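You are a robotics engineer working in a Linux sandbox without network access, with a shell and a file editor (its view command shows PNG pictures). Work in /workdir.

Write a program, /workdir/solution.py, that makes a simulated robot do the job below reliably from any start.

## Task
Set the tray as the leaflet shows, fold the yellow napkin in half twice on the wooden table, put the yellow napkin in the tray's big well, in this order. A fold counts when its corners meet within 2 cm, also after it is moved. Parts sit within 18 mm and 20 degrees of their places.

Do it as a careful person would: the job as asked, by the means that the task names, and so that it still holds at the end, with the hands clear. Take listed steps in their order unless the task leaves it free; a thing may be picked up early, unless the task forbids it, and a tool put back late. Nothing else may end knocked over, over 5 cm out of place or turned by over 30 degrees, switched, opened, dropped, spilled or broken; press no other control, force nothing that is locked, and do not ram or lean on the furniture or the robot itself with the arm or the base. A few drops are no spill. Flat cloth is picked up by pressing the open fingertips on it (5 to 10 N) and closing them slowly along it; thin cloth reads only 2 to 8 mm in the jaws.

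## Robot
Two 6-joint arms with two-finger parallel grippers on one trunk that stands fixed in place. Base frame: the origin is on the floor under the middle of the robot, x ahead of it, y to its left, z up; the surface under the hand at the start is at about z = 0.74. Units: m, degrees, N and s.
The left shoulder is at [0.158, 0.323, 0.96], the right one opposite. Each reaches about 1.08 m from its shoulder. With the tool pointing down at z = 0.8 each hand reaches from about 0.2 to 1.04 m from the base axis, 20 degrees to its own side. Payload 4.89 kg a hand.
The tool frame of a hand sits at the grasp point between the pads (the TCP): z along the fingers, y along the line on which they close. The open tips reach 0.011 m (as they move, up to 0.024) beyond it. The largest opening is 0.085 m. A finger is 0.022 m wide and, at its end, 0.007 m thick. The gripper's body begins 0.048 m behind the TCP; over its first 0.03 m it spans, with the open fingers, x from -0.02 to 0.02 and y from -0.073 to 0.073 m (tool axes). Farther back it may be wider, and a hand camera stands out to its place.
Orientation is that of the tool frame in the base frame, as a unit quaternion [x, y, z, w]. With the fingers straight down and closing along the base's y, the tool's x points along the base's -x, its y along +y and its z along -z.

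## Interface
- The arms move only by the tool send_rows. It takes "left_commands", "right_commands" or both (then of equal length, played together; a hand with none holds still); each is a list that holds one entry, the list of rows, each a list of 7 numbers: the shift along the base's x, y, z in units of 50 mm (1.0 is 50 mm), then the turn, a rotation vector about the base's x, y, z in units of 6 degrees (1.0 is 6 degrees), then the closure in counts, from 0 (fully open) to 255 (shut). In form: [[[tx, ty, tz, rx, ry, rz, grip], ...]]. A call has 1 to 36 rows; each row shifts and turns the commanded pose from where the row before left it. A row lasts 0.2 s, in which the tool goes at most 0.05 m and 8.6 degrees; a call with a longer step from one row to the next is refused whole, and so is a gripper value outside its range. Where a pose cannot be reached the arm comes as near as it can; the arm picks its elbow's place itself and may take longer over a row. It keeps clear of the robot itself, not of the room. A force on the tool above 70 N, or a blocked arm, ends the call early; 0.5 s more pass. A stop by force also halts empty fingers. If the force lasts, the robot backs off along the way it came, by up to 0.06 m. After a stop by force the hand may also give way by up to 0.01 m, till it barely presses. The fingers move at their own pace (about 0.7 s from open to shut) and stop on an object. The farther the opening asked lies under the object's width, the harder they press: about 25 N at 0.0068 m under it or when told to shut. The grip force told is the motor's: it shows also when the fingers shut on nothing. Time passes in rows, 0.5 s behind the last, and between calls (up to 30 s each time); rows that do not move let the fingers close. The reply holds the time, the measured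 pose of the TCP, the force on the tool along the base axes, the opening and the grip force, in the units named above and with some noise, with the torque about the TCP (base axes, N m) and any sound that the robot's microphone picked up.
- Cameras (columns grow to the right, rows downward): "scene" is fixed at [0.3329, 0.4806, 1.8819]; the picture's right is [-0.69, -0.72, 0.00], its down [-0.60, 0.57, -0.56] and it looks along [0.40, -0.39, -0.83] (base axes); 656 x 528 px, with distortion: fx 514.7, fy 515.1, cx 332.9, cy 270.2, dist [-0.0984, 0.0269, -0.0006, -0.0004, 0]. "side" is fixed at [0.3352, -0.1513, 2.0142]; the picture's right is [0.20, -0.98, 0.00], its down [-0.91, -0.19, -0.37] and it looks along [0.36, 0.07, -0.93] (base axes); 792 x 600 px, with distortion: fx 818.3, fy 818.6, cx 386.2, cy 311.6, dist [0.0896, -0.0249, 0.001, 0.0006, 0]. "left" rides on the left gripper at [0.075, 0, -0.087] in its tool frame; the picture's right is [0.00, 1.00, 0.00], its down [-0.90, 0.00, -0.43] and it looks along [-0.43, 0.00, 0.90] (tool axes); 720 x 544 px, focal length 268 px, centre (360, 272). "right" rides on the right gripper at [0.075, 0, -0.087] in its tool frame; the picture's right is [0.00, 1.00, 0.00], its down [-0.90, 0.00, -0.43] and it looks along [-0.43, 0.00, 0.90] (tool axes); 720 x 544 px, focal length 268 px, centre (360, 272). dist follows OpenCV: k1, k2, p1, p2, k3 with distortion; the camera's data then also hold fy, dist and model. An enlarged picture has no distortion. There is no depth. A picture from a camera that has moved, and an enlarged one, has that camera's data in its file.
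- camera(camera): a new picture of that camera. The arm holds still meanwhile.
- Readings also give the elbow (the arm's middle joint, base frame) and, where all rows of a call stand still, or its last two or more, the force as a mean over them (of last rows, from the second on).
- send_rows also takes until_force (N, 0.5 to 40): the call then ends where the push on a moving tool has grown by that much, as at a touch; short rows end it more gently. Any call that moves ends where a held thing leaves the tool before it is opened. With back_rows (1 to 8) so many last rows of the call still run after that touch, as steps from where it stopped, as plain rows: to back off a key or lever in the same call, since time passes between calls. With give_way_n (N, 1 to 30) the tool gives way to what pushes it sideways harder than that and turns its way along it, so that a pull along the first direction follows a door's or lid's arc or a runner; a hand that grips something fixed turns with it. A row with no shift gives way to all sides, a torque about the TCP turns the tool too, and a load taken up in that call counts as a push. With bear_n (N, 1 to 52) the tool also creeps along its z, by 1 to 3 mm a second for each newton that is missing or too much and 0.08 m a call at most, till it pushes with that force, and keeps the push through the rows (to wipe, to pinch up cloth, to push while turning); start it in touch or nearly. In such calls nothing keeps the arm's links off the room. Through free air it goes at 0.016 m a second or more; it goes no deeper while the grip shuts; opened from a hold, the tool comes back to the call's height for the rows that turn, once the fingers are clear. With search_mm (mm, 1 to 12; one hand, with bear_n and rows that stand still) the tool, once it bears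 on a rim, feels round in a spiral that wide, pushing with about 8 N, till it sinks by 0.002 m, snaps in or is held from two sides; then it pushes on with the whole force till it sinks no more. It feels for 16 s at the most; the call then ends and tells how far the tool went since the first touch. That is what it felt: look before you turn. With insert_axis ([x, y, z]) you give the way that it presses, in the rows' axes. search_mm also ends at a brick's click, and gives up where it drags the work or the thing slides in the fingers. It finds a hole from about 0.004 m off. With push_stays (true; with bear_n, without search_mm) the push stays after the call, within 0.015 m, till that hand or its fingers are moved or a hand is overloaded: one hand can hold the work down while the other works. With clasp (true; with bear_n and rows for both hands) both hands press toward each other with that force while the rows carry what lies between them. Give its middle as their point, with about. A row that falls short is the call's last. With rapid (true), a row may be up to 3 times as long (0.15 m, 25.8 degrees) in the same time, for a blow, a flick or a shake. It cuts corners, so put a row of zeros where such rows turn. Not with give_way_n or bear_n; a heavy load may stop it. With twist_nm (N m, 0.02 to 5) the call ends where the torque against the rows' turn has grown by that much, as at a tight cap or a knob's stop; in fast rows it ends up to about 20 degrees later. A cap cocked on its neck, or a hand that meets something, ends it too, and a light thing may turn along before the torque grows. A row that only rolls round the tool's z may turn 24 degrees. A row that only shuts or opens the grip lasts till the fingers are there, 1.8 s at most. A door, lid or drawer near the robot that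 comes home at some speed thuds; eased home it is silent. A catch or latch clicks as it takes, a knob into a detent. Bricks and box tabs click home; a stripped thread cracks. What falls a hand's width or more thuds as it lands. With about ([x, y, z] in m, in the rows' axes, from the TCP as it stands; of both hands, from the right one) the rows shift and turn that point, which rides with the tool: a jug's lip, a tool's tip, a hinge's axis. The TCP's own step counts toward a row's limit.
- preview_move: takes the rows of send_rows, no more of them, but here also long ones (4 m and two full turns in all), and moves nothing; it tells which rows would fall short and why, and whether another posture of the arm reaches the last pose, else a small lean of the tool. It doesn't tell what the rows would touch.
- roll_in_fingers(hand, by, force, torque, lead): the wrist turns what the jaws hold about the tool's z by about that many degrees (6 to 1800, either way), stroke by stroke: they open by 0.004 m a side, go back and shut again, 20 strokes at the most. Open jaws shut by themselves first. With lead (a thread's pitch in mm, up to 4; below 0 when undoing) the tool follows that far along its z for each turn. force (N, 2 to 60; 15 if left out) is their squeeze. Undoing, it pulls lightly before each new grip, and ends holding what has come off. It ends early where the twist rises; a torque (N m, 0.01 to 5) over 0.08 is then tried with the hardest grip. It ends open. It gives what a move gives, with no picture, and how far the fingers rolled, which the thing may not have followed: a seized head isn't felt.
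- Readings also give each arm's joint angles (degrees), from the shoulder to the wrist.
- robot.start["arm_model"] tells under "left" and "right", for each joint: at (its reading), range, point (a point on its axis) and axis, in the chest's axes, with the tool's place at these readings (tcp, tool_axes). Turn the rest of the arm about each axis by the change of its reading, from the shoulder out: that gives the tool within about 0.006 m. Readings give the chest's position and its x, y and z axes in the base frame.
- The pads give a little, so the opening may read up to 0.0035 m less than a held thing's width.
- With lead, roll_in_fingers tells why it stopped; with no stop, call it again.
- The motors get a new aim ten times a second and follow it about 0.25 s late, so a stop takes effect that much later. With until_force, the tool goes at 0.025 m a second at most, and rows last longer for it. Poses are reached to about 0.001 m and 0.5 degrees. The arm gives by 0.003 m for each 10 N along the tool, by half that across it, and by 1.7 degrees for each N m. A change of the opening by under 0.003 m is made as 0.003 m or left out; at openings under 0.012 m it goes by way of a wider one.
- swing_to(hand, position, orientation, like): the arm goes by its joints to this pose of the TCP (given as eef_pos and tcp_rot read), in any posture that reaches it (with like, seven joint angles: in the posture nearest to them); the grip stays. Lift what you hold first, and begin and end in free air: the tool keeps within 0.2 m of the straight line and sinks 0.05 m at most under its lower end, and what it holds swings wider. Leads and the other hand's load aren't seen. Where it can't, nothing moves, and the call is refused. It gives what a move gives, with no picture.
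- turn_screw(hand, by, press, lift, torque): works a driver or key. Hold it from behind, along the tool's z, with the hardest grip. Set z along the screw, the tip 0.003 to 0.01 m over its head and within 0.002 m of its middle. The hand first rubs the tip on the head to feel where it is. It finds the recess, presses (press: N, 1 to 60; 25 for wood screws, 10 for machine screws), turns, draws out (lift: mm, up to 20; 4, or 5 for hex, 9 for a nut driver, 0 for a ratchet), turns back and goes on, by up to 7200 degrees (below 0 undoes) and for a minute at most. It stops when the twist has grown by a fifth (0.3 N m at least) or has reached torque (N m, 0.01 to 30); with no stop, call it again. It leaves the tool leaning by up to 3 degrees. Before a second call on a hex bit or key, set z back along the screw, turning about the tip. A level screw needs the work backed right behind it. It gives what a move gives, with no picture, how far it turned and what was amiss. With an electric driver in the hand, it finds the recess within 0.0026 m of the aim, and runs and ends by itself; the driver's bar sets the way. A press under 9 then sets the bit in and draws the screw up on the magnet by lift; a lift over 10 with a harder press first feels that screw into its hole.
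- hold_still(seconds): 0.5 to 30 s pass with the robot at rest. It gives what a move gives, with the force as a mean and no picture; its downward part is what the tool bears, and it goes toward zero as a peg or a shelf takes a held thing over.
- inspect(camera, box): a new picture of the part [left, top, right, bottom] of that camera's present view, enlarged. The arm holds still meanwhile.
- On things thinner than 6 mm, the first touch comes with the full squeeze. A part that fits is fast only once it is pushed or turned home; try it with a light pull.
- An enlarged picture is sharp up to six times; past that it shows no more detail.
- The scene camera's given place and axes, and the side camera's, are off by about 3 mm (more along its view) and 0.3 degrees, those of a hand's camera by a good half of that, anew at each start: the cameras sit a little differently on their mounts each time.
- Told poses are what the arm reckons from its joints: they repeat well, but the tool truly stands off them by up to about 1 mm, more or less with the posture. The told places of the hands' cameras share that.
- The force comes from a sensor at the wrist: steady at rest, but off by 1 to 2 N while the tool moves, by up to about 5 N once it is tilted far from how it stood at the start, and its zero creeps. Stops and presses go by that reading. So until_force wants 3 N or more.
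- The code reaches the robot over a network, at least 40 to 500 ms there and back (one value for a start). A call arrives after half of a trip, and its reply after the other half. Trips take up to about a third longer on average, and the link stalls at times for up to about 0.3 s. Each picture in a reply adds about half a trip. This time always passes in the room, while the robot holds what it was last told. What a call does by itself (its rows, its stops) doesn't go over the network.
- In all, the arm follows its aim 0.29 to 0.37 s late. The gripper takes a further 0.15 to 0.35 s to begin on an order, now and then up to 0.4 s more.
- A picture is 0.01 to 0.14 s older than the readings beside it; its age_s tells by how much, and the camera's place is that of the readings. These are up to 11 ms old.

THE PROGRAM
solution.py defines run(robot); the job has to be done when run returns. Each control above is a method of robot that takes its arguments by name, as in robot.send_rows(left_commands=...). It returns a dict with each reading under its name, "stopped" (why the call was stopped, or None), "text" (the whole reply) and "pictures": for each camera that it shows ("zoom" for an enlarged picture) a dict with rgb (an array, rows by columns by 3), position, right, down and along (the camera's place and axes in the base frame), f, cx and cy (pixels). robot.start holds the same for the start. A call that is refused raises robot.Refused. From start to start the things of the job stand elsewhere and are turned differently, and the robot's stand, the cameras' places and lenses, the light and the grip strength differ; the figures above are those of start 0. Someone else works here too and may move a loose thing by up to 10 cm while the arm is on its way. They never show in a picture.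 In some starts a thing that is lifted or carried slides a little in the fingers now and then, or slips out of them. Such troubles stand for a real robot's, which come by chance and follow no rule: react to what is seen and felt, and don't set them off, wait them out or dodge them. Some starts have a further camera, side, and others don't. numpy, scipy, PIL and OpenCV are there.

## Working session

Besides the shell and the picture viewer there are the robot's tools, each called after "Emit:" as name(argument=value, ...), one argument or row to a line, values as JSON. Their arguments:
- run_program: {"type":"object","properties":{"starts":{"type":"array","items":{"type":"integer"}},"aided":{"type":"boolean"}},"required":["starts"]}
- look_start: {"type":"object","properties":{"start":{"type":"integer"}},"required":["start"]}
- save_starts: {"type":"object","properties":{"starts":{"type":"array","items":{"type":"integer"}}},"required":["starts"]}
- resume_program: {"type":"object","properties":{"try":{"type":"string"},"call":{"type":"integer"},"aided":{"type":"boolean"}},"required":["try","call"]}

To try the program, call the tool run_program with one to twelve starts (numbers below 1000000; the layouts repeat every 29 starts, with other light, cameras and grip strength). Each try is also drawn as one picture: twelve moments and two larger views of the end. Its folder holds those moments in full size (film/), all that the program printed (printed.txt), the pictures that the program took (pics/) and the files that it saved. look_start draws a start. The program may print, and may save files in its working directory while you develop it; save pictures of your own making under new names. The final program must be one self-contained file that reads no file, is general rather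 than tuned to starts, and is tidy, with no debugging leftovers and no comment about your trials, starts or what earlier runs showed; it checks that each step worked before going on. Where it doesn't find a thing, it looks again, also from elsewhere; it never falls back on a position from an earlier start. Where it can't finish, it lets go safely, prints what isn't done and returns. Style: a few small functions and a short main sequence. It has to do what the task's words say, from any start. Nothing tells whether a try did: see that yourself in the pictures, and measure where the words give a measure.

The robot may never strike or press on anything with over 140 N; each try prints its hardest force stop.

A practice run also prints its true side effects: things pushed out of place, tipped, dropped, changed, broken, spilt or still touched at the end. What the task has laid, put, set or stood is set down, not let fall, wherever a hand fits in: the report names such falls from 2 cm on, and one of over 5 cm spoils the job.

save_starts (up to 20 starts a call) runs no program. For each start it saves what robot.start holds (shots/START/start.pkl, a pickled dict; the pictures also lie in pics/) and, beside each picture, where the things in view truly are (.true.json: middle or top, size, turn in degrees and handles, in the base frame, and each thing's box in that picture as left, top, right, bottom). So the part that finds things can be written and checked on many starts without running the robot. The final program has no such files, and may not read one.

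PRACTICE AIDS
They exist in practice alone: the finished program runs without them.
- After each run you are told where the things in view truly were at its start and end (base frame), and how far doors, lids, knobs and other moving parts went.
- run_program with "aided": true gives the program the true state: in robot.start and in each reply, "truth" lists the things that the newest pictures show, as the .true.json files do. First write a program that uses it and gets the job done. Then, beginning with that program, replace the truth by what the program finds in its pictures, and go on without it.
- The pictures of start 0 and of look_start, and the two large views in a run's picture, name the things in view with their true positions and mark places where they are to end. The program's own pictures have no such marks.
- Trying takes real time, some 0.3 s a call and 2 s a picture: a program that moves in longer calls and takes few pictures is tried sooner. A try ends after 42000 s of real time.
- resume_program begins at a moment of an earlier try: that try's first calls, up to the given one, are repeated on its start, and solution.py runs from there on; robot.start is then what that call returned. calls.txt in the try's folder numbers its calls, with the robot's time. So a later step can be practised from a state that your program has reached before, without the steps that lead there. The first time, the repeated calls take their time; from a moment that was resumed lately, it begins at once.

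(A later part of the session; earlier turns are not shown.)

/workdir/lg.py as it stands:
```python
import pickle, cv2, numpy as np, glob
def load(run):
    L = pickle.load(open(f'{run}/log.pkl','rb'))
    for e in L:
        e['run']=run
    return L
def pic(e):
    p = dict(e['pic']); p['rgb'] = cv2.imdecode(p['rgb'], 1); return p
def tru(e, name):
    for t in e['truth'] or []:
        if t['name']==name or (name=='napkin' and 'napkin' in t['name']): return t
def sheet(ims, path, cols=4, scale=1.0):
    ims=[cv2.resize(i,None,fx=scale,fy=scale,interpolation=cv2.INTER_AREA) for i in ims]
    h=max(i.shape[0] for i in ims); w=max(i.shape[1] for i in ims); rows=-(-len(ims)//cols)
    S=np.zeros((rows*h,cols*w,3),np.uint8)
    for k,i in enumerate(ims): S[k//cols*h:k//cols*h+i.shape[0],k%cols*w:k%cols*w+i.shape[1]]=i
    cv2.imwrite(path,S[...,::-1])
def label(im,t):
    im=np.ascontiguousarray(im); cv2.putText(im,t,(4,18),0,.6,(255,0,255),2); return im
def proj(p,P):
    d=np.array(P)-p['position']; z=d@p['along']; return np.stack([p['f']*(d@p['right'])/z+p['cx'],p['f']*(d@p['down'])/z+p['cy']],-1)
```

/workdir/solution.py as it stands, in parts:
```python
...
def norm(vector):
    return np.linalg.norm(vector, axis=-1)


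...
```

Emit:
run_program(
  starts=[1017,1020,1029,1035,1038],
)

```text
start 1017: the program ran to its end; ended at 622 s after 287 calls; force stops 0; side effects: none; picture: runs/056_start1017/film.png
truly, at the start (base frame, m): small saucer middle [0.946, 0.329, 0.745], turned -56.0 degrees; small pudding glass middle [0.715, 0.175, 0.774], turned -84.0 degrees; crumb pot middle [0.691, 0.293, 0.757], turned 150.0 degrees; spoon rest middle [0.882, 0.16, 0.746], turned 17.0 degrees; crumb pot lid middle [0.931, -0.068, 0.753], turned 144.0 degrees; red sundae spoon middle [0.787, 0.42, 0.746], turned 141.0 degrees; yellow napkin middle [0.754, -0.027, 0.754], its own corners [[0.792, -0.011, 0.741], [0.832, -0.076, 0.748], [0.721, -0.175, 0.741], [0.665, 0.084, 0.742]], 39% lying open; wooden table top [0.897, -0.045, 0.74], turned -90.0 degrees; tray's big well top [0.753, -0.37, 0.745], turned -90.0 degrees; serving tray middle [0.825, -0.37, 0.749], turned -90.0 degrees
truly, at the end (base frame, m): small saucer middle [0.941, -0.3, 0.749], turned -131.0 degrees; small pudding glass middle [0.941, -0.299, 0.783], turned -127.0 degrees; crumb pot middle [0.945, -0.398, 0.762], turned 122.0 degrees; spoon rest middle [0.881, -0.352, 0.751], turned 91.0 degrees; crumb pot lid middle [0.945, -0.397, 0.787], turned 130.0 degrees; red sundae spoon middle [0.881, -0.37, 0.76], turned -89.0 degrees; yellow napkin middle [0.743, -0.36, 0.75], its own corners [[0.672, -0.279, 0.746], [0.674, -0.285, 0.746], [0.67, -0.292, 0.749], [0.665, -0.285, 0.747]], 26% lying open; wooden table top [0.897, -0.045, 0.74], turned -90.0 degrees; tray's big well top [0.745, -0.358, 0.745], turned -88.0 degrees; serving tray middle [0.817, -0.356, 0.749], turned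 -88.0 degrees; tray leaflet middle [1.089, 0.025, 0.873], turned -90.0 degrees
The tray is set and the folded napkin lies in its big well.

start 1020: the program ran to its end; ended at 766 s after 384 calls; force stops 0; side effects: none; picture: runs/056_start1020/film.png
truly, at the start (base frame, m): small saucer middle [0.874, 0.205, 0.745], turned -111.0 degrees; small pudding glass middle [0.651, 0.191, 0.774], turned -84.0 degrees; crumb pot middle [0.789, 0.183, 0.757], turned -177.0 degrees; spoon rest middle [0.766, 0.277, 0.746], turned 109.0 degrees; crumb pot lid middle [0.732, 0.364, 0.753], turned 156.0 degrees; red sundae spoon middle [0.894, 0.352, 0.746], turned -5.0 degrees; yellow napkin middle [0.789, -0.007, 0.756], its own corners [[0.818, 0.016, 0.741], [0.867, -0.052, 0.751], [0.776, -0.154, 0.741], [0.714, 0.084, 0.742]], 33% lying open; wooden table top [0.897, 0.005, 0.74], turned -90.0 degrees; tray's big well top [0.753, -0.32, 0.745], turned -90.0 degrees; serving tray middle [0.825, -0.32, 0.749], turned -90.0 degrees
truly, at the end (base frame, m): small saucer middle [0.95, -0.271, 0.749], turned -144.0 degrees; small pudding glass middle [0.949, -0.271, 0.783], turned -114.0 degrees; crumb pot middle [0.956, -0.368, 0.762], turned 166.0 degrees; spoon rest middle [0.89, -0.319, 0.751], turned 89.0 degrees; crumb pot lid middle [0.955, -0.368, 0.787], turned 97.0 degrees; red sundae spoon middle [0.889, -0.337, 0.76], turned -90.0 degrees; yellow napkin middle [0.753, -0.317, 0.75], its own corners [[0.689, -0.24, 0.747], [0.701, -0.233, 0.747], [0.689, -0.236, 0.746], [0.694, -0.241, 0.75]], 25% lying open; wooden table top [0.897, 0.005, 0.74], turned -90.0 degrees; tray's big well top [0.753, -0.321, 0.745], turned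 -90.0 degrees; serving tray middle [0.825, -0.321, 0.749], turned -90.0 degrees; tray leaflet middle [1.038, 0.038, 0.873], turned -91.0 degrees
Trying again: stopped in row 5 (left hand): the held thing left the tool; the commanded pose is now the measured one
Trying again: stopped in row 6 (left hand): the held thing left the tool; the commanded pose is now the measured one
Trying again: stopped in row 6 (right hand): the held thing left the tool; the commanded pose is now the measured one
The tray is set and the folded napkin lies in its big well.

start 1029: the program ran to its end; ended at 568 s after 261 calls; force stops 0; side effects: none; picture: runs/056_start1029/film.png
truly, at the start (base frame, m): small saucer middle [0.667, 0.261, 0.745], turned 100.0 degrees; small pudding glass middle [0.788, 0.355, 0.774], turned -136.0 degrees; crumb pot middle [0.777, 0.248, 0.757], turned 180.0 degrees; spoon rest middle [0.788, 0.149, 0.746], turned 153.0 degrees; crumb pot lid middle [0.661, 0.354, 0.753], turned -61.0 degrees; red sundae spoon middle [0.933, 0.31, 0.746], turned -96.0 degrees; yellow napkin middle [0.816, -0.048, 0.755], its own corners [[0.861, -0.012, 0.741], [0.904, -0.083, 0.752], [0.839, -0.166, 0.741], [0.716, 0.044, 0.741]], 35% lying open; wooden table top [0.898, -0.045, 0.74], turned -90.0 degrees; tray's big well top [0.753, -0.37, 0.745], turned -90.0 degrees; serving tray middle [0.825, -0.37, 0.749], turned -90.0 degrees
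truly, at the end (base frame, m): small saucer middle [0.955, -0.321, 0.749], turned 54.0 degrees; small pudding glass middle [0.956, -0.321, 0.783], turned 164.0 degrees; crumb pot middle [0.957, -0.421, 0.762], turned 150.0 degrees; spoon rest middle [0.89, -0.371, 0.751], turned 90.0 degrees; crumb pot lid middle [0.956, -0.422, 0.787], turned -106.0 degrees; red sundae spoon middle [0.889, -0.394, 0.76], turned -90.0 degrees; yellow napkin middle [0.756, -0.37, 0.75], its own corners [[0.689, -0.292, 0.746], [0.683, -0.303, 0.746], [0.688, -0.303, 0.749], [0.681, -0.301, 0.747]], 26% lying open; wooden table top [0.898, -0.045, 0.74], turned -90.0 degrees; tray's big well top [0.753, -0.37, 0.745], turned -90.0 degrees; serving tray middle [0.825, -0.37, 0.749], turned -90.0 degrees; tray leaflet middle [1.04, -0.019, 0.873], turned -78.0 degrees
The tray is set and the folded napkin lies in its big well.

start 1035: the program ran to its end; ended at 785 s after 379 calls; force stops 0; side effects: none; picture: runs/056_start1035/film.png
truly, at the start (base frame, m): small saucer middle [0.928, 0.177, 0.745], turned 124.0 degrees; small pudding glass middle [0.737, 0.242, 0.774], turned -53.0 degrees; crumb pot middle [0.706, 0.418, 0.757], turned -157.0 degrees; spoon rest middle [0.831, 0.215, 0.746], turned -112.0 degrees; crumb pot lid middle [0.85, 0.442, 0.753], turned -176.0 degrees; red sundae spoon middle [0.999, 0.377, 0.746], turned -103.0 degrees; yellow napkin middle [0.803, -0.031, 0.756], its own corners [[0.829, -0.002, 0.741], [0.876, -0.059, 0.748], [0.774, -0.124, 0.74], [0.748, 0.07, 0.741]], 31% lying open; wooden table top [0.897, 0.005, 0.74], turned -90.0 degrees; tray's big well top [0.753, -0.32, 0.745], turned -90.0 degrees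; serving tray middle [0.825, -0.32, 0.749], turned -90.0 degrees
truly, at the end (base frame, m): small saucer middle [0.955, -0.263, 0.749], turned 83.0 degrees; small pudding glass middle [0.955, -0.262, 0.783], turned -84.0 degrees; crumb pot middle [0.953, -0.366, 0.762], turned 141.0 degrees; spoon rest middle [0.89, -0.317, 0.751], turned -90.0 degrees; crumb pot lid middle [0.952, -0.366, 0.787], turned 109.0 degrees; red sundae spoon middle [0.887, -0.331, 0.76], turned -90.0 degrees; yellow napkin middle [0.756, -0.316, 0.752], its own corners [[0.682, -0.248, 0.756], [0.685, -0.239, 0.758], [0.682, -0.241, 0.746], [0.678, -0.257, 0.754]], 25% lying open; wooden table top [0.897, 0.005, 0.74], turned -90.0 degrees; tray's big well top [0.753, -0.32, 0.745], turned -90.0 degrees; serving tray middle [0.825, -0.32, 0.749], turned -90.0 degrees; tray leaflet middle [1.089, 0.075, 0.873], turned -90.0 degrees
Trying again: the napkin has moved
The tray is set and the folded napkin lies in its big well.

start 1038: the program ran to its end; ended at 625 s after 298 calls; force stops 0; side effects: none; picture: runs/056_start1038/film.png
truly, at the start (base frame, m): small saucer middle [0.97, 0.319, 0.745], turned 33.0 degrees; small pudding glass middle [0.705, 0.204, 0.774], turned 121.0 degrees; crumb pot middle [0.802, 0.308, 0.757], turned 116.0 degrees; spoon rest middle [0.836, 0.087, 0.746], turned -114.0 degrees; crumb pot lid middle [0.674, 0.348, 0.753], turned -89.0 degrees; red sundae spoon middle [0.876, 0.256, 0.746], turned -86.0 degrees; yellow napkin middle [0.815, -0.061, 0.755], its own corners [[0.838, -0.031, 0.741], [0.907, -0.075, 0.759], [0.859, -0.174, 0.744], [0.682, -0.004, 0.741]], 34% lying open; wooden table top [0.898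, -0.095, 0.74], turned -90.0 degrees; tray's big well top [0.753, -0.42, 0.745], turned -90.0 degrees; serving tray middle [0.825, -0.42, 0.749], turned -90.0 degrees
truly, at the end (base frame, m): small saucer middle [0.957, -0.371, 0.749], turned -41.0 degrees; small pudding glass middle [0.958, -0.372, 0.783], turned 30.0 degrees; crumb pot middle [0.952, -0.472, 0.762], turned 97.0 degrees; spoon rest middle [0.892, -0.421, 0.751], turned -90.0 degrees; crumb pot lid middle [0.951, -0.472, 0.787], turned -134.0 degrees; red sundae spoon middle [0.893, -0.438, 0.76], turned -90.0 degrees; yellow napkin middle [0.751, -0.418, 0.75], its own corners [[0.683, -0.345, 0.748], [0.683, -0.341, 0.746], [0.679, -0.342, 0.746], [0.689, -0.349, 0.75]], 25% lying open; wooden table top [0.898, -0.095, 0.74], turned -90.0 degrees; tray's big well top [0.753, -0.42, 0.745], turned -90.0 degrees; serving tray middle [0.825, -0.42, 0.749], turned -90.0 degrees; tray leaflet middle [1.056, -0.009, 0.873], turned -98.0 degrees
Trying again: stopped in row 5 (right hand): the held thing left the tool; the commanded pose is now the measured one
The tray is set and the folded napkin lies in its big well.
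```

```bash
cd /workdir && cmp solution.py final_055.py && echo same && ls runs/056_start1035 && python - <<'E'
import numpy as np, itertools
C={1055:[[0.677,-0.246,0.75],[0.679,-0.241,0.748],[0.675,-0.243,0.748],[0.684,-0.252,0.75]],
1057:[[0.69,-0.346,0.746],[0.691,-0.345,0.746],[0.684,-0.352,0.748],[0.684,-0.349,0.746]],
1037:[[0.73,-0.246,0.748],[0.73,-0.242,0.747],[0.726,-0.242,0.746],[0.738,-0.252,0.751]],
1025:[[0.73,-0.341,0.746],[0.735,-0.34,0.745],[0.725,-0.35,0.752],[0.726,-0.342,0.747]],
1030:[[0.728,-0.298,0.748],[0.726,-0.289,0.747],[0.72,-0.297,0.746],[0.735,-0.302,0.752]],
1017:[[0.672,-0.279,0.746],[0.674,-0.285,0.746],[0.67,-0.292,0.749],[0.665,-0.285,0.747]],
1020:[[0.689,-0.24,0.747],[0.701,-0.233,0.747],[0.689,-0.236,0.746],[0.694,-0.241,0.75]],
1029:[[0.689,-0.292,0.746],[0.683,-0.303,0.746],[0.688,-0.303,0.749],[0.681,-0.301,0.747]],
1035:[[0.682,-0.248,0.756],[0.685,-0.239,0.758],[0.682,-0.241,0.746],[0.678,-0.257,0.754]],
1038:[[0.683,-0.345,0.748],[0.683,-0.341,0.746],[0.679,-0.342,0.746],[0.689,-0.349,0.75]]}
for s,c in C.items():
    c=np.array(c); d={(i,j):round(1000*np.linalg.norm(c[i]-c[j]),1) for i,j in itertools.combinations(range(4),2)}
    print(s,max(d.values()),d)
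E
```

```text
same
calls.txt
film
film.png
pics
printed.txt
solution.py
1055 12.9 {(0, 1): np.float64(5.7), (0, 2): np.float64(4.1), (0, 3): np.float64(9.2), (1, 2): np.float64(4.5), (1, 3): np.float64(12.2), (2, 3): np.float64(12.9)}
1057 10.1 {(0, 1): np.float64(1.4), (0, 2): np.float64(8.7), (0, 3): np.float64(6.7), (1, 2): np.float64(10.1), (1, 3): np.float64(8.1), (2, 3): np.float64(3.6)}
1037 16.4 {(0, 1): np.float64(4.1), (0, 2): np.float64(6.0), (0, 3): np.float64(10.4), (1, 2): np.float64(4.1), (1, 3): np.float64(13.4), (2, 3): np.float64(16.4)}
1025 15.8 {(0, 1): np.float64(5.2), (0, 2): np.float64(11.9), (0, 3): np.float64(4.2), (1, 2): np.float64(15.8), (1, 3): np.float64(9.4), (2, 3): np.float64(9.5)}
1030 16.9 {(0, 1): np.float64(9.3), (0, 2): np.float64(8.3), (0, 3): np.float64(9.0), (1, 2): np.float64(10.0), (1, 3): np.float64(16.6), (2, 3): np.float64(16.9)}
1017 13.5 {(0, 1): np.float64(6.3), (0, 2): np.float64(13.5), (0, 3): np.float64(9.3), (1, 2): np.float64(8.6), (1, 3): np.float64(9.1), (2, 3): np.float64(8.8)}
1020 13.9 {(0, 1): np.float64(13.9), (0, 2): np.float64(4.1), (0, 3): np.float64(5.9), (1, 2): np.float64(12.4), (1, 3): np.float64(11.0), (2, 3): np.float64(8.1)}
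1029 12.5 {(0, 1): np.float64(12.5), (0, 2): np.float64(11.4), (0, 3): np.float64(12.1), (1, 2): np.float64(5.8), (1, 3): np.float64(3.0), (2, 3): np.float64(7.5)}
1035 19.7 {(0, 1): np.float64(9.7), (0, 2): np.float64(12.2), (0, 3): np.float64(10.0), (1, 2): np.float64(12.5), (1, 3): np.float64(19.7), (2, 3): np.float64(18.3)}
1038 12.8 {(0, 1): np.float64(4.5), (0, 2): np.float64(5.4), (0, 3): np.float64(7.5), (1, 2): np.float64(4.1), (1, 3): np.float64(10.8), (2, 3): np.float64(12.8)}
```

View /workdir/runs/056_start1035/film.png

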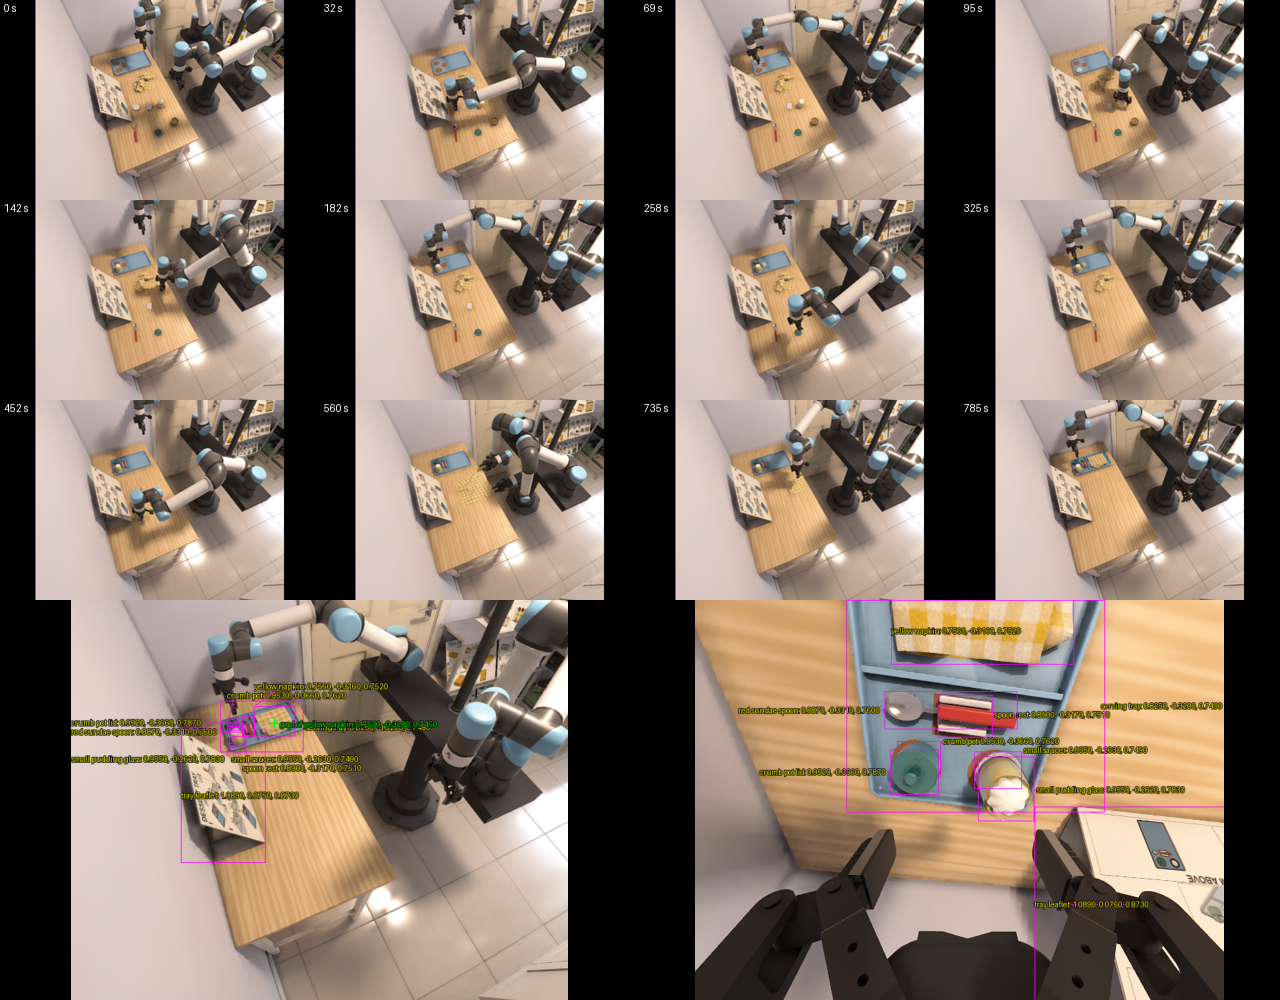

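View /workdir/runs/056_start1017/film.png

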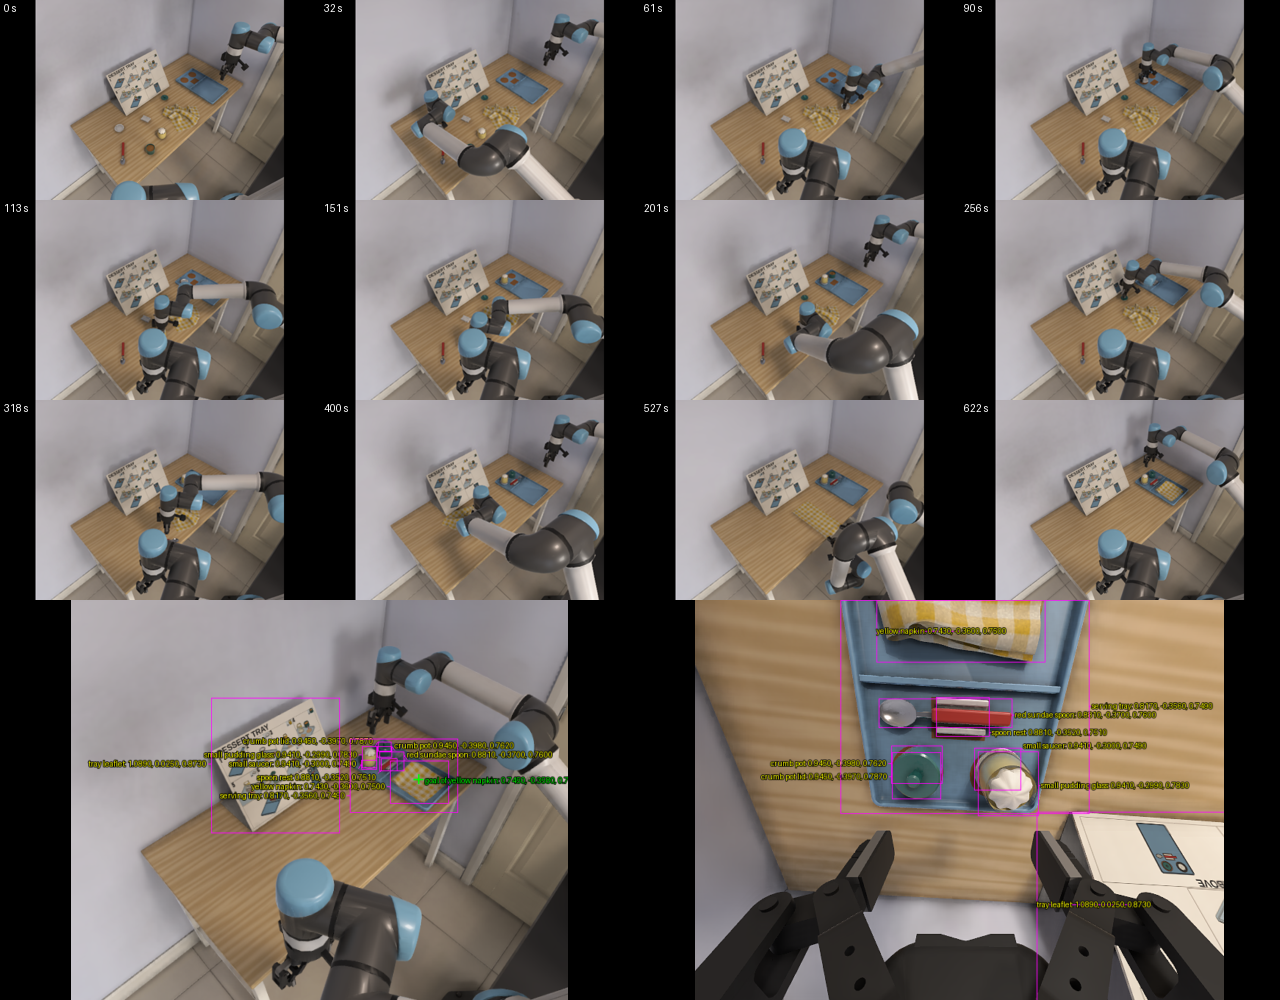

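```bash
cd /workdir && cat ov.py; cat pp.py; cat cmap.py; ls runs/056_start1035/pics | grep png | tail -40 | tr '\n' ' '; echo; ls runs/056_start1017/pics | grep png | tr '\n' ' '
```

```text
"""overview of a plain run's pictures: python ov.py DIR from to step scale"""
import sys,glob,cv2
from lg import *
fs=[f for f in sorted(glob.glob(sys.argv[1]+'/pics/*t.png')) if '/000_' not in f][int(sys.argv[2]):int(sys.argv[3]):int(sys.argv[4])]
sheet([label(cv2.resize(cv2.imread(f)[...,::-1],None,fx=float(sys.argv[5]),fy=float(sys.argv[5]),interpolation=cv2.INTER_AREA),f.split('/')[-1][:5]) for f in fs],'pics/a.png',int(1750/720/float(sys.argv[5])),1)
"""program pictures of a plain run: python pp.py RUN scale S:n,n ..."""
import sys,glob,cv2
from lg import *
ims=[]
for a in sys.argv[3:]:
    s,ns=a.split(':')
    for n in ns.split(','):
        f=glob.glob(f'runs/{sys.argv[1]}_start{s}/pics/{int(n):03d}_*.png')[0]
        ims.append(label(cv2.imread(f)[...,::-1].copy(),f'{s}:{n}'+f[-9:-4]))
sheet(ims,'pics/a.png',4,float(sys.argv[2]))
import sys,glob,os
d=sys.argv[1]; calls=[l.split() for l in open(d+'/calls.txt') if l[0].isdigit()]
cams=[c for c in calls if c[3]=='camera']; pics=[os.path.basename(f)[:-4] for f in sorted(glob.glob(d+'/pics/*.png')) if '/000_' not in f]
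print(len(cams),len(pics),' '.join(f'{c[0]}={p[:5]}' for c,p in zip(cams,pics) if int(sys.argv[2])<=int(p[:3])<=int(sys.argv[3])))
270_right.png 273_left.png 280_left.png 282_left.png 284_left.png 290_left.png 293_left.png 296_left.png 297_right.png 301_left.png 303_left.png 305_left.png 312_left.png 314_left.png 317_left.png 318_right.png 324_left.png 325_right.png 338_left.png 339_right.png 347_left.png 350_left.png 351_right.png 357_left.png 370_left.png 371_right.png 376_left.png 377_right.png 381_left.png 382_right.png 386_left.png 387_right.png 392_left.png 393_right.png 400_left.png 403_right.png 406_right.png 410_right.png 427_right.png 429_right.png 
000_left.png 000_right.png 000_scene.png 000_side.png 001_right.png 005_right.png 007_right.png 011_left.png 014_left.png 016_left.png 018_left.png 024_left.png 032_left.png 036_right.png 039_right.png 041_right.png 046_right.png 048_right.png 051_right.png 053_right.png 058_right.png 066_right.png 068_right.png 072_right.png 074_right.png 077_right.png 082_right.png 089_right.png 091_right.png 094_right.png 096_right.png 098_right.png 103_right.png 111_right.png 113_right.png 117_left.png 119_left.png 121_left.png 126_left.png 133_left.png 137_right.png 139_right.png 141_right.png 146_right.png 152_right.png 155_right.png 157_right.png 159_right.png 161_right.png 166_right.png 173_right.png 175_right.png 178_left.png 181_left.png 183_left.png 187_left.png 194_left.png 197_right.png 200_right.png 202_right.png 206_right.png 213_right.png 215_right.png 217_right.png 225_right.png 229_left.png 235_left.png 237_left.png 241_left.png 242_right.png 247_left.png 248_right.png 262_left.png 263_right.png 271_right.png 274_left.png 275_right.png 282_left.png 295_left.png 296_right.png 304_left.png 307_right.png 309_right.png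 313_right.png 330_right.png 333_right.png 
```

```bash
cd /workdir && sed -n 1,480p solution.py
```

```text
"""Sets the dessert tray as its leaflet shows, folds the napkin twice and lays it in the big well."""
from dataclasses import dataclass
from itertools import product

import cv2
import numpy as np
from scipy.ndimage import map_coordinates
from scipy.spatial.transform import Rotation

HANDS = ("left", "right")
TABLE_Z = 0.74
FLOOR_Z = 0.745
RIM_Z = 0.758
OPEN = 0.085
HOVER = 0.1


class Trouble(Exception):
    """A step that cannot be finished."""


# ---------------------------------------------------------------- geometry
# A place is [x, y, yaw]. A hand's pose is [x, y, z, yaw, lean x, lean y]: it looks toward yaw,
# closes across it, and its fingers point away from straight down by the lean vector (degrees).

def unit(angle):
    return np.stack([np.cos(np.radians(angle)), np.sin(np.radians(angle))], -1)


def bearing(vector):
    return float(np.degrees(np.arctan2(vector[1], vector[0])))


def wrap(angle, period=360.0):
    return (angle + period / 2) % period - period / 2


def norm(vector):
    return np.linalg.norm(vector, axis=-1)


def ramp(value, low, high):
    return np.clip((value - low) / (high - low), 0.0, 1.0)


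def lifted(xy, z):
    return np.concatenate([xy, np.broadcast_to(z, np.shape(xy)[:-1])[..., None]], -1)


def grid(middle, half, step):
    steps = np.arange(-round(half / step), round(half / step) + 1) * step
    return np.stack(np.meshgrid(steps, steps), -1).reshape(-1, 2) + middle[:2]


def from_frame(place, points):
    """Points given as (ahead, left) of a place, in the base frame."""
    return place[:2] + np.asarray(points) @ unit(place[2] + np.array([0, 90]))


def moved(place, ahead=0.0, left=0.0, turn=0.0):
    return np.array([*from_frame(place, [ahead, left]), place[2] + turn])


def to_frame(place, points):
    return (np.asarray(points)[..., :2] - place[:2]) @ unit(place[2] + np.array([0, 90])).T


def rotation(pose):
    lean = Rotation.from_rotvec([pose[5], -pose[4], 0.0], degrees=True)
    return lean * Rotation.from_euler("z", pose[3], degrees=True) * Rotation.from_quat([0, 1, 0, 0])


def pose_of(place, turn):
    along = turn.apply([0, 0, 1])
    lean = along[:2] / max(norm(along[:2]), 1e-9) * np.degrees(np.arccos(np.clip(-along[2], -1, 1)))
    spin = Rotation.from_rotvec([-lean[1], lean[0], 0.0], degrees=True) * turn
    return np.array([*place, bearing(spin.apply([-1, 0, 0])), *lean])


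def shifted(pose, dz=0.0, dxy=(0.0, 0.0)):
    return pose + np.array([*dxy, dz, 0.0, 0.0, 0.0])


def tip_length(width):
    """How far the fingertips reach beyond the TCP at this opening."""
    return np.sqrt(0.057 ** 2 - (width / 2 - 0.0055) ** 2) - 0.0325


def tip_pose(xy, z, yaw, lean, width):
    """The pose that has the fingertips round xy with their lowest corner at height z."""
    pose = np.array([*xy, z, yaw, *lean], float)
    x, y, along = rotation(pose).as_matrix().T
    pose[:2] -= (tip_length(width) - 0.005) * along[:2]
    pose[2] += -tip_length(width) * along[2] + 0.011 * abs(x[2]) + (width / 2 + 0.007) * abs(y[2])
    return pose


def hand_balls(pose, width):
    """Balls (centres, radii) that cover the fingers, the gripper, its camera and the wrist."""
    tip = tip_length(width)
    balls = [(0, 0, -0.085, 0.04), (0, 0, -0.13, 0.045), (0, 0, -0.18, 0.05), (0, 0, -0.24, 0.06), (0.08, 0, -0.095, 0.03)]
    for side in (1, -1):
        balls += [(0, side * (width / 2 + 0.002), tip - 0.008, 0.011), (0, side * (width / 2 + 0.008), tip - 0.035, 0.015),
                  (0, side * (width / 4 + 0.032), -0.04, 0.018), (0, side * 0.053, -0.065, 0.02)]
    balls = np.array(balls)
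    return pose[:3] + rotation(pose).apply(balls[:, :3]), balls[:, 3]


# ---------------------------------------------------------------- arms

class Arms:
    """Moves the two arms; keeps their newest readings, and the colour that the table has in each camera."""

    def __init__(self, robot):
        self.robot, self.reply = robot, robot.start
        chest = np.array(robot.start["chest position"])
        self.base = {"left": chest + [0.06, 0.42, 0], "right": chest + [0.06, -0.42, 0]}
        self.opening = {hand: self.width(hand) for hand in HANDS}
        self.woods = {"scene": np.array([0.22, 0.32, 4.8])}

    def width(self, hand):
        return self.reply[hand + "_gripper_width"]

    def outward(self, hand, xy):
        return bearing(xy[:2] - self.base[hand][:2])

    def pose(self, hand):
        return pose_of(self.reply[hand + "_eef_pos"], Rotation.from_quat(self.reply[hand + "_tcp_rot"]))

    def _posture(self, hand, pose):
        """The arm's bearing, and its stretch from the shoulder to the first wrist joint."""
        along = rotation(pose).apply([0, 0, 1])
        wrist = pose[:3] - 0.242 * along - self.base[hand]
        aside = np.degrees(np.arcsin(min(1.0, 0.134 / norm(wrist[:2]))))
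        pan = bearing(wrist) + (aside if hand == "left" else -aside)
        link = np.array([-along[2], along[:2] @ unit(pan)])
        return pan, norm([wrist[:2] @ unit(pan), wrist[2]] - 0.1 * link / norm(link))

    def reaches(self, hand, pose):
        pan, stretch = self._posture(hand, pose)
        return 0.25 < stretch < 0.806 and abs(wrap(pose[3] - pan)) < 160

    def within_reach(self, hand, pose):
        """The pose, drawn toward the shoulder as far as the arm needs it."""
        for _ in range(4):
            excess = self._posture(hand, pose)[1] - 0.809
            if excess <= 0:
                break
            pose = shifted(pose, 0, -excess * unit(self.outward(hand, pose)))
        return pose

    def _unwound(self, hand, pose):
        pan = self._posture(hand, pose)[0]
        return np.array([*pose[:3], pan + wrap(pose[3] - pan), *pose[4:]])

    def send(self, rows, **options):
        """Plays rows of (shift, turn, opening) for each hand; returns why they were stopped, or None."""
        for first in range(0, len(next(iter(rows.values()))), 36):
            commands = {hand + "_commands": [[[*map(float, shift / 0.05), *map(float, turn / 6),
                                               float(np.clip(255 * (1 - width / OPEN), 0, 255))]
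                                              for shift, turn, width in steps[first:first + 36]]] for hand, steps in rows.items()}
            self.reply = self.robot.send_rows(**commands, **options)
            if self.reply["stopped"]:
                break
        return self.reply["stopped"]

    def move(self, ways, speed=0.2, opening=None, **options):
        """Takes each hand through its list of poses, the hands in step; returns why it was stopped, or None."""
        if opening is not None:
            self.opening.update({hand: opening for hand in ways})
        ways = {hand: np.array([self._unwound(hand, pose) for pose in [self.pose(hand), *(self.within_reach(hand, p) for p in way)]])
                for hand, way in ways.items()}
        legs = np.abs([np.diff(way, axis=0) for way in ways.values()])
        need = np.maximum(norm(legs[..., :3]) / (0.2 * speed), (legs[..., 3] + norm(legs[..., 4:])) / 8).max(0)
        marks = np.concatenate([[0], np.cumsum(np.maximum(np.ceil(need), 1))])
        rows = {}
        for hand, way in ways.items():
            poses = np.array([np.interp(np.arange(marks[-1] + 1), marks, column) for column in way.T]).T
            poses = [poses[0], *(self.within_reach(hand, pose) for pose in poses[1:])]
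            rows[hand] = [(b[:3] - a[:3], (rotation(b) * rotation(a).inv()).as_rotvec(degrees=True), self.opening[hand])
                          for a, b in zip(poses, poses[1:])]
        stopped = self.send(rows, **options)
        if not stopped and any(norm(self.pose(hand)[:3] - way[-1, :3]) > 0.012 for hand, way in ways.items()):
            return "the arm fell short"
        return stopped

    def go(self, ways, speed=0.2, opening=None):
        """A move through free air, which has to arrive."""
        stopped = self.move(ways, speed, opening)
        if stopped:
            raise Trouble(stopped)

    def rise(self, hands):
        self.go({hand: [shifted(self.pose(hand), 0.02), shifted(self.pose(hand), HOVER)] for hand in hands}, 0.12)

    def jaws(self, hands, width, shift=(0.0, 0.0), steps=1, **options):
        """Brings the fingers to this opening while the hands shift by so much."""
        self.opening.update({hand: width for hand in hands})
        return self.send({hand: [(np.array([*shift, 0.0]) / steps, np.zeros(3), w)
                                 for w in np.linspace(self.width(hand), width, steps + 1)[1:]] for hand in hands}, **options)

    def view(self, camera):
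        return View(self.robot.camera(camera=camera)["pictures"][camera], self.woods.get(camera))

    def view_pose(self, hand, xy, height, yaw=None):
        """A pose whose camera, this high over the table, has xy in the clear part of its picture."""
        yaw = self.outward(hand, xy) if yaw is None else yaw
        for pitch in range(0, 35, 5):
            pose = np.array([0, 0, 0, yaw, *(pitch * unit(yaw))], float)
            camera = [*(xy - height * np.tan(np.radians(pitch + 5)) * unit(yaw)), TABLE_Z + height]
            pose[:3] = camera - rotation(pose).apply([0.075, 0, -0.087])
            if self.reaches(hand, pose):
                break
        return pose


# ---------------------------------------------------------------- sight

def wood_in(colours, known):
    """The commonest colour near the one known of the wood, or else near the gripper's grey made as warm as wood."""
    wood = np.median(colours[-44:, 300:420], (0, 1)) + [0.15, 0.28, 1.1] if known is None else known
    lit = colours[colours[..., 2] > 4.2]
    for spread in (0.12, 0.08, 0.06, 0.05, 0.05) if known is None else (0.07, 0.05, 0.05):
        like = np.hypot(1.5 * (lit[:, 0] - wood[0]), lit[:, 1] - wood[1]) < spread
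        if like.sum() > 500:
            wood = np.median(lit[like], 0)
    return wood


class View:
    """A hand camera's picture as maps of colours, which are judged against the table's wood."""

    def __init__(self, picture, wood=None):
        self.place = np.array(picture["position"])
        self.axes = np.array([picture["right"], picture["down"], picture["along"]])
        self.focal, self.centre = picture["f"], np.array([picture["cx"], picture["cy"]])
        log = np.log(cv2.GaussianBlur(picture["rgb"].astype(np.float32), (0, 0), 0.7) + 4)
        colours = np.stack([log[..., 0] - log[..., 1], log[..., 1] - log[..., 2], log[..., 1]], -1)
        self.wood = wood_in(colours, wood)
        red, yellow, light = np.moveaxis(colours - self.wood, -1, 0)
        fingers = (light < -0.75) & (np.hypot(red + 0.15, yellow + 0.27) < 0.2)
        fingers[:295] = False
        cloth = ramp(yellow - 2.5 * red, 0.02, 0.11) * ramp(red, -0.25, -0.2) * ramp(yellow, -0.33, -0.27)
        cloth = np.where(log[..., 0] > np.log(254), ramp(abs(yellow), 0.1, 0.18), cloth)
        self.maps = maps = {
            "seen": 1.0 - cv2.dilate(fingers.astype(np.uint8), np.ones((7, 7))),
            "wood": ramp(np.hypot(1.5 * red, yellow), 0.16, 0.1),
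            "white": ramp(yellow, -0.08, -0.18) * ramp(red, -0.3, -0.22) * ramp(red, 0.03, -0.04),
            "yellow": ramp(yellow - 2 * red, 0.06, 0.16) * ramp(red, -0.22, -0.15) * ramp(yellow, -0.1, 0.0),
            "green": ramp(red, -0.15, -0.28) * ramp(yellow - red, 0.0, 0.1),
            "orange": ramp(red, 0.08, 0.16) * ramp(yellow, 0.03, 0.13),
            "red": ramp(red - yellow, 0.25, 0.5),
            "blue": ramp(red, -0.16, -0.26) * ramp(yellow, -0.22, -0.34),
            "cloth": ramp(cv2.GaussianBlur(cloth, (0, 0), 1.2), 0.25, 0.6),
            "pale": ramp(abs(cv2.GaussianBlur(yellow, (0, 0), 1) + 0.045), 0.055, 0.035),
            "checks": ramp(yellow, 0.3, 0.45) * ramp(red, 0.2, 0.15)}
        maps["plain"] = 1 - maps["yellow"]
        maps["crumbs"] = np.maximum(maps["green"], maps["orange"])
        creases = cv2.GaussianBlur(cv2.morphologyEx(light, cv2.MORPH_BLACKHAT, np.ones((7, 7))), (0, 0), 1.5)
        maps["smooth"] = ramp(cv2.dilate(creases, np.ones((3, 3))), 0.06, 0.04)

    def at(self, colour, points):
        """The colour's share (0 to 1) where these points of the room show; 0 outside the picture."""
        rays = (points - self.place) @ self.axes.T
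        pixels = rays[..., :2] / np.maximum(rays[..., 2:], 1e-3) * self.focal + self.centre
        return map_coordinates(self.maps[colour], [pixels[..., 1], pixels[..., 0]], order=1)

    def cast(self, xy, height, foot=TABLE_Z):
        """Where a point this high over the level foot seems to lie on that level."""
        return self.place[:2] + (xy - self.place[:2]) * (self.place[2] - foot) / (self.place[2] - foot - height)


def circle(radius, z, middle=(0.0, 0.0)):
    """An outline: rows of x, y, z and the outward normal."""
    normals = unit(np.arange(28) * 360 / 28)
    return np.c_[lifted(radius * normals + middle, z), normals]


def tilted_circle(radius, z, tilt):
    outline = circle(radius, z)
    outline[:, [0, 2]] = [0, z] + outline[:, :1] * unit(tilt)
    return outline


def oblong(length, width, z, middle=(0.0, 0.0), slope=0.0):
    rows = []
    for side, (out, span) in enumerate([(length, width), (width, length)] * 2):
        for along in np.linspace(-0.42, 0.42, max(4, round(20 * span / (length + width)))):
            x, y = unit(90 * side) * out / 2 + unit(90 * side + 90) * span * along
            rows.append([x + middle[0], y + middle[1], z + slope * (x + length / 2), *unit(90 * side)])
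    return np.array(rows)


@dataclass
class Shape:
    """How a thing looks: outlines at some heights, their colour, and spots with the least share of a colour."""
    outlines: list
    colour: str
    marks: list
    good: float
    period: int = 0
    blur: float = 0.005

    def _score(self, view, places, foot, margin):
        """How well the thing would match the view at each place, from 0 to 1."""
        turn = np.exp(1j * np.radians(places[:, 2:]))

        def turned(xy):
            points = (xy[:, 0] + 1j * xy[:, 1]) * turn
            return np.stack([points.real, points.imag], -1)

        normals = turned(self.outlines[0][:, 3:])
        casts = np.array([view.cast(turned(o) + places[:, None, :2], o[:, 2:3], foot) for o in self.outlines])
        edge = np.take_along_axis(casts, (casts * normals).sum(-1).argmax(0)[None, ..., None], 0)[0]
        inner, outer = lifted(edge - margin * normals, foot), lifted(edge + margin * normals, foot)
        seen = view.at("seen", inner) * view.at("seen", outer)
        contrast = (view.at(self.colour, inner) - view.at(self.colour, outer)) * seen
        score = contrast.sum(1) / np.maximum(seen.sum(1), 0.5 * seen.shape[1])
        for spots, colour, share in self.marks:
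            spots = lifted(turned(spots) + places[:, None, :2], foot + spots[:, 2])
            seen = view.at("seen", spots)
            found = ((view.at(colour, spots) * seen).sum(1) + 0.5 * share) / (seen.sum(1) + 0.5)
            score *= 0.2 + 0.8 * ramp(found, max(0.0, share - 0.3), share)
        return score

    def score(self, views, places, foot, margin):
        chunks = np.array_split(places, 1 + len(places) // 3000)
        return np.concatenate([np.mean([self._score(view, chunk, foot, margin) for view in views], 0) for chunk in chunks])

    def refine(self, views, place, foot=TABLE_Z):
        """The best match near this place, and its score."""
        pixel = norm(views[0].place - [*place[:2], foot]) / views[0].focal
        swing = np.degrees(1 / norm(self.outlines[0][:, :2]).max()) * (np.arange(-2, 3) if self.period else np.zeros(1))
        for step in self.blur * np.array([0.6, 0.3, 0.15]):
            places = np.concatenate([lifted(grid(place, 3 * step, step), place[2] + step * turn) for turn in swing])
            scores = self.score(views, places, foot, max(step, 0.3 * self.blur, 1.5 * pixel))
            place = places[scores > scores.max() - 0.004].mean(0)
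        return place, scores.max()

    def find(self, views, points, foot=TABLE_Z, yaws=None):
        """The best match among these points, and its score."""
        spots, colour, _ = self.marks[0]
        points = points[np.max([view.at(colour, lifted(points, foot + spots[0, 2])) for view in views], 0) > 0.5]
        if not len(points):
            return None, 0.0
        yaws = np.arange(0.0, max(self.period, 1), 10) if yaws is None else yaws
        places = np.concatenate([lifted(points, yaw) for yaw in yaws])
        order = np.argsort(-self.score(views, places, foot, self.blur))
        return max((self.refine(views, places[k], foot) for k in order[:3]), key=lambda match: match[1])


@dataclass
class Part:
    """A part of the set as it lies: its look (and another for close, slanting views), its size, and how the fingers take it."""
    shape: Shape
    radius: float
    height: float
    width: float
    opening: float
    tips: float
    turns: tuple = tuple(range(0, 360, 15))
    ahead: float = 0.0
    close: Shape = None


TRAY = Shape([oblong(0.36, 0.22, 0.012)], "blue", [(circle(0.03, 0), "blue", 0.3)], 0.5, 180, 0.012)
MATS = Shape([np.r_[oblong(0.043, 0.063, 0, (0.067, 0)), circle(0.032, 0, (0.13, 0.05)), circle(0.032, 0, (0.13, -0.05))]],
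             "orange", [], 0.2, 360)
TABLE = Shape([oblong(0.575, 1.17, 0, (0.2875, 0))], "wood", [(circle(0.005, 0, (0.02, 0)), "seen", 0.01)], 0.3, 360, 0.015)
EDGE = Shape([np.array([[0, left, 0, -1, 0] for left in np.linspace(-0.25, 0.25, 51)])], "wood", [], 0.4, 360, 0.006)
LEAFLET = Shape([oblong(0.11, 0.42, 0, (0.055, 0), 1.37)], "white", [(circle(0.005, 0.02), "white", 0.01)], 0.25, 360, 0.012)
CORNER = Shape([np.array([row for step in np.linspace(0.004, 0.05, 10) for row in ([step, 0, 0.001, 0, -1], [0, step, 0.001, -1, 0])])],
               "cloth", [(circle(0.006, 0.001, (0.014, 0.014)), "cloth", 0.7)], 0.6, 360, 0.008)
PARTS = {
    "glass": Part(Shape([circle(0.021, 0.058)], "white",
                        [(circle(0.012, 0.058), "white", 0.8), (circle(0.025, 0.04), "yellow", 0.2)], 0.5, 0, 0.008),
                  0.028, 0.068, 0.056, 0.08, 0.016),
    "saucer": Part(Shape([circle(0.03, 0.008), circle(0.028, 0.002)], "white",
                         [(circle(0.015, 0.005), "white", 0.8), (circle(0.024, 0.007), "white", 0.85),
                          (circle(0.033, 0.005), "plain", 0.6)], 0.65),
                   0.03, 0.009, 0.06, 0.08, 0.0015),
    "pot": Part(Shape([circle(0.022, 0.032)], "orange",
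                      [(circle(0.008, 0.032), "orange", 0.6), (circle(0.0255, 0.034), "green", 0.3)], 0.55),
                0.027, 0.035, 0.054, 0.078, 0.008,
                close=Shape([circle(0.027, 0.035), circle(0.025, 0.002)], "crumbs",
                            [(circle(0.008, 0.032), "orange", 0.6), (circle(0.025, 0.035), "green", 0.4)], 0.33)),
    "rest": Part(Shape([oblong(0.056, 0.036, 0.012), oblong(0.056, 0.036, 0.002)], "white",
                       [(circle(0.01, 0.007), "white", 0.8), (oblong(0.046, 0.026, 0.009), "white", 0.85),
                        (oblong(0.064, 0.044, 0.007), "plain", 0.6)], 0.65, 180),
                 0.032, 0.013, 0.056, 0.076, 0.003, (90, -90)),
    "lid": Part(Shape([circle(0.027, 0.004)], "green", [(circle(0.012, 0.005), "green", 0.8)], 0.55),
                0.027, 0.026, 0.015, 0.04, 0.014),
    "spoon": Part(Shape([oblong(0.085, 0.013, 0.011), oblong(0.085, 0.013, 0.002)], "red",
                        [(oblong(0.05, 0.002, 0.008), "red", 0.8), (oblong(0.024, 0.008, 0.005, (0.08, 0)), "white", 0.5)], 0.55, 360),
                  0.012, 0.012, 0.014, 0.034, 0.005, (0, 180), 0.016),
}
# How a part may lie after a fall: the saucer upturned, the rest upturned or on its edge, the lid on its knob.
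TOPPLED = {
    "saucer": [Part(Shape(PARTS["saucer"].shape.outlines, "white",
                          [*PARTS["saucer"].shape.marks, (circle(0.0215, 0.008), "smooth", 0.9)], 0.65),
                    0.03, 0.009, 0.06, 0.08, 0.0015)],
    "rest": [Part(Shape(PARTS["rest"].shape.outlines, "white",
                        [*PARTS["rest"].shape.marks, (oblong(0.03, 0.021, 0.012), "smooth", 0.95)], 0.65, 180),
                  0.032, 0.013, 0.056, 0.076, 0.003, (90, -90)),
             Part(Shape([oblong(0.056, 0.013, 0.035), oblong(0.056, 0.013, 0.002)], "white",
                        [(oblong(0.044, 0.004, 0.036), "white", 0.9), (oblong(0.068, 0.026, 0.018), "plain", 0.8)], 0.65, 180),
                  0.029, 0.036, 0.056, 0.076, 0.008, (90, -90))],
    "lid": [Part(Shape([tilted_circle(0.027, 0.019, 39)], "green", [(tilted_circle(0.012, 0.022, 39), "green", 0.8)], 0.5, 360),
                 0.027, 0.038, 0.054, 0.076, 0.006, (0, 180))],
}
LOOKALIKES = {"saucer": {"glass"}, "rest": {"glass", "saucer"}}
# The leaflet's steps in order: the part, what it stands on, its place on that, and the height of its foot over the tray's floor.
SETTING = {
    "saucer": ("tray", (0.13, 0.05, 0), 0.0),
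    "glass": ("saucer", (0, 0, 0), 0.004),
    "pot": ("tray", (0.13, -0.05, 0), 0.0),
    "rest": ("tray", (0.067, 0, 90), 0.0),
    "lid": ("pot", (0, 0, 0), 0.029),
    "spoon": ("rest", (0, 0.01, -90), 0.009),
}
WELL = -0.072


# ---------------------------------------------------------------- the table and what is on it

class Room:
    """What is known of the table and its things, and the ways of the hands between them."""

    def __init__(self, robot):
        self.arms = Arms(robot)
        self.tray = self.table = self.leaflet = self.napkin = None
        self.parts, self.places, self.feet, self.set_down = dict(PARTS), {}, {}, set()
        self.heap, self.misses = np.zeros((0, 2)), []

    def spots(self, step, margin=0.0):
        """A grid over the table top."""
        local = grid(np.array([0.2875, 0.0]), 0.585, step)
        return from_frame(self.table, local[(abs(local - [0.2875, 0.0]) < np.array([0.2875, 0.585]) - margin).all(1)])

    def ground(self, points, name=None):
        """The height of the table or the tray at these points, or of what the named part is to stand on."""
        levels = np.where((abs(to_frame(self.tray, points)) < [0.18, 0.11]).all(-1), FLOOR_Z, TABLE_Z)
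        if name and SETTING[name][0] in self.set_down:
            support, _, rise = SETTING[name]
            levels = np.where(norm(points - self.places[support][:2]) < 0.022, FLOOR_Z + rise, levels)
        return levels

    def discs_of(self, name):
        """A part as upright discs: x, y, radius and top."""
        steps = np.arange(-0.04, 0.1, 0.015) if name == "spoon" else [0.0]
        return np.array([[*from_frame(self.places[name], [step, 0]), self.parts[name].radius, self.feet[name] + self.parts[name].height]
                         for step in steps])

    def discs(self, but=None):
        return np.concatenate([[[9.0, 9.0, 0.0, 0.0]], *(self.discs_of(name) for name in self.places if name != but)])

    def from_rims(self, points):
        """How far these points lie from the tray's rim and from the wall of its big well."""
        ahead, left = to_frame(self.tray, points).T
        outside = np.maximum(abs(ahead) - 0.178, abs(left) - 0.108)
        return np.minimum(abs(outside), np.where(outside < 0, abs(ahead - 0.036), 1.0)) - 0.002

    def from_leaflet(self, points):
        ahead, left = to_frame(self.leaflet, points).T
        return np.hypot(np.maximum(0.59 * (points[:, 2] - TABLE_Z) - 0.81 * ahead, 0), np.maximum(abs(left) - 0.21, 0))

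    def from_heap(self, points):
        return norm(points[:, None, :2] - self.heap).min(1, initial=1.0) - 0.012

    def free_round(self, points, but=None):
        """How far the bare table, or the bare floor of the tray, reaches round each point."""
        discs = self.discs(but)
        return np.min([(norm(points[:, None] - discs[:, :2]) - discs[:, 2]).min(1), self.from_heap(points),
                       self.from_leaflet(lifted(points, TABLE_Z)), self.from_rims(points),
                       0.02 + (np.array([0.2875, 0.585]) - abs(to_frame(self.table, points) - [0.2875, 0])).min(1)], 0)

    def clearance(self, pose, width, discs):
        centres, radii = hand_balls(pose, width)
        gaps = np.hypot(np.maximum(norm(centres[:, None, :2] - discs[:, :2]) - discs[:, 2], 0),
                        np.maximum(centres[:, None, 2] - discs[:, 3], 0))
```

```bash
cd /workdir && python pp.py 056 0.6 1035:370,376,381,386,392,393,400,403,406,410,427,429 && cp pics/a.png pics/b.png && python pp.py 056 0.6 1017:1,5,7,36,39,41,46,48,66,68,72,74,89,91,94,96
```

```text
(no output)
```

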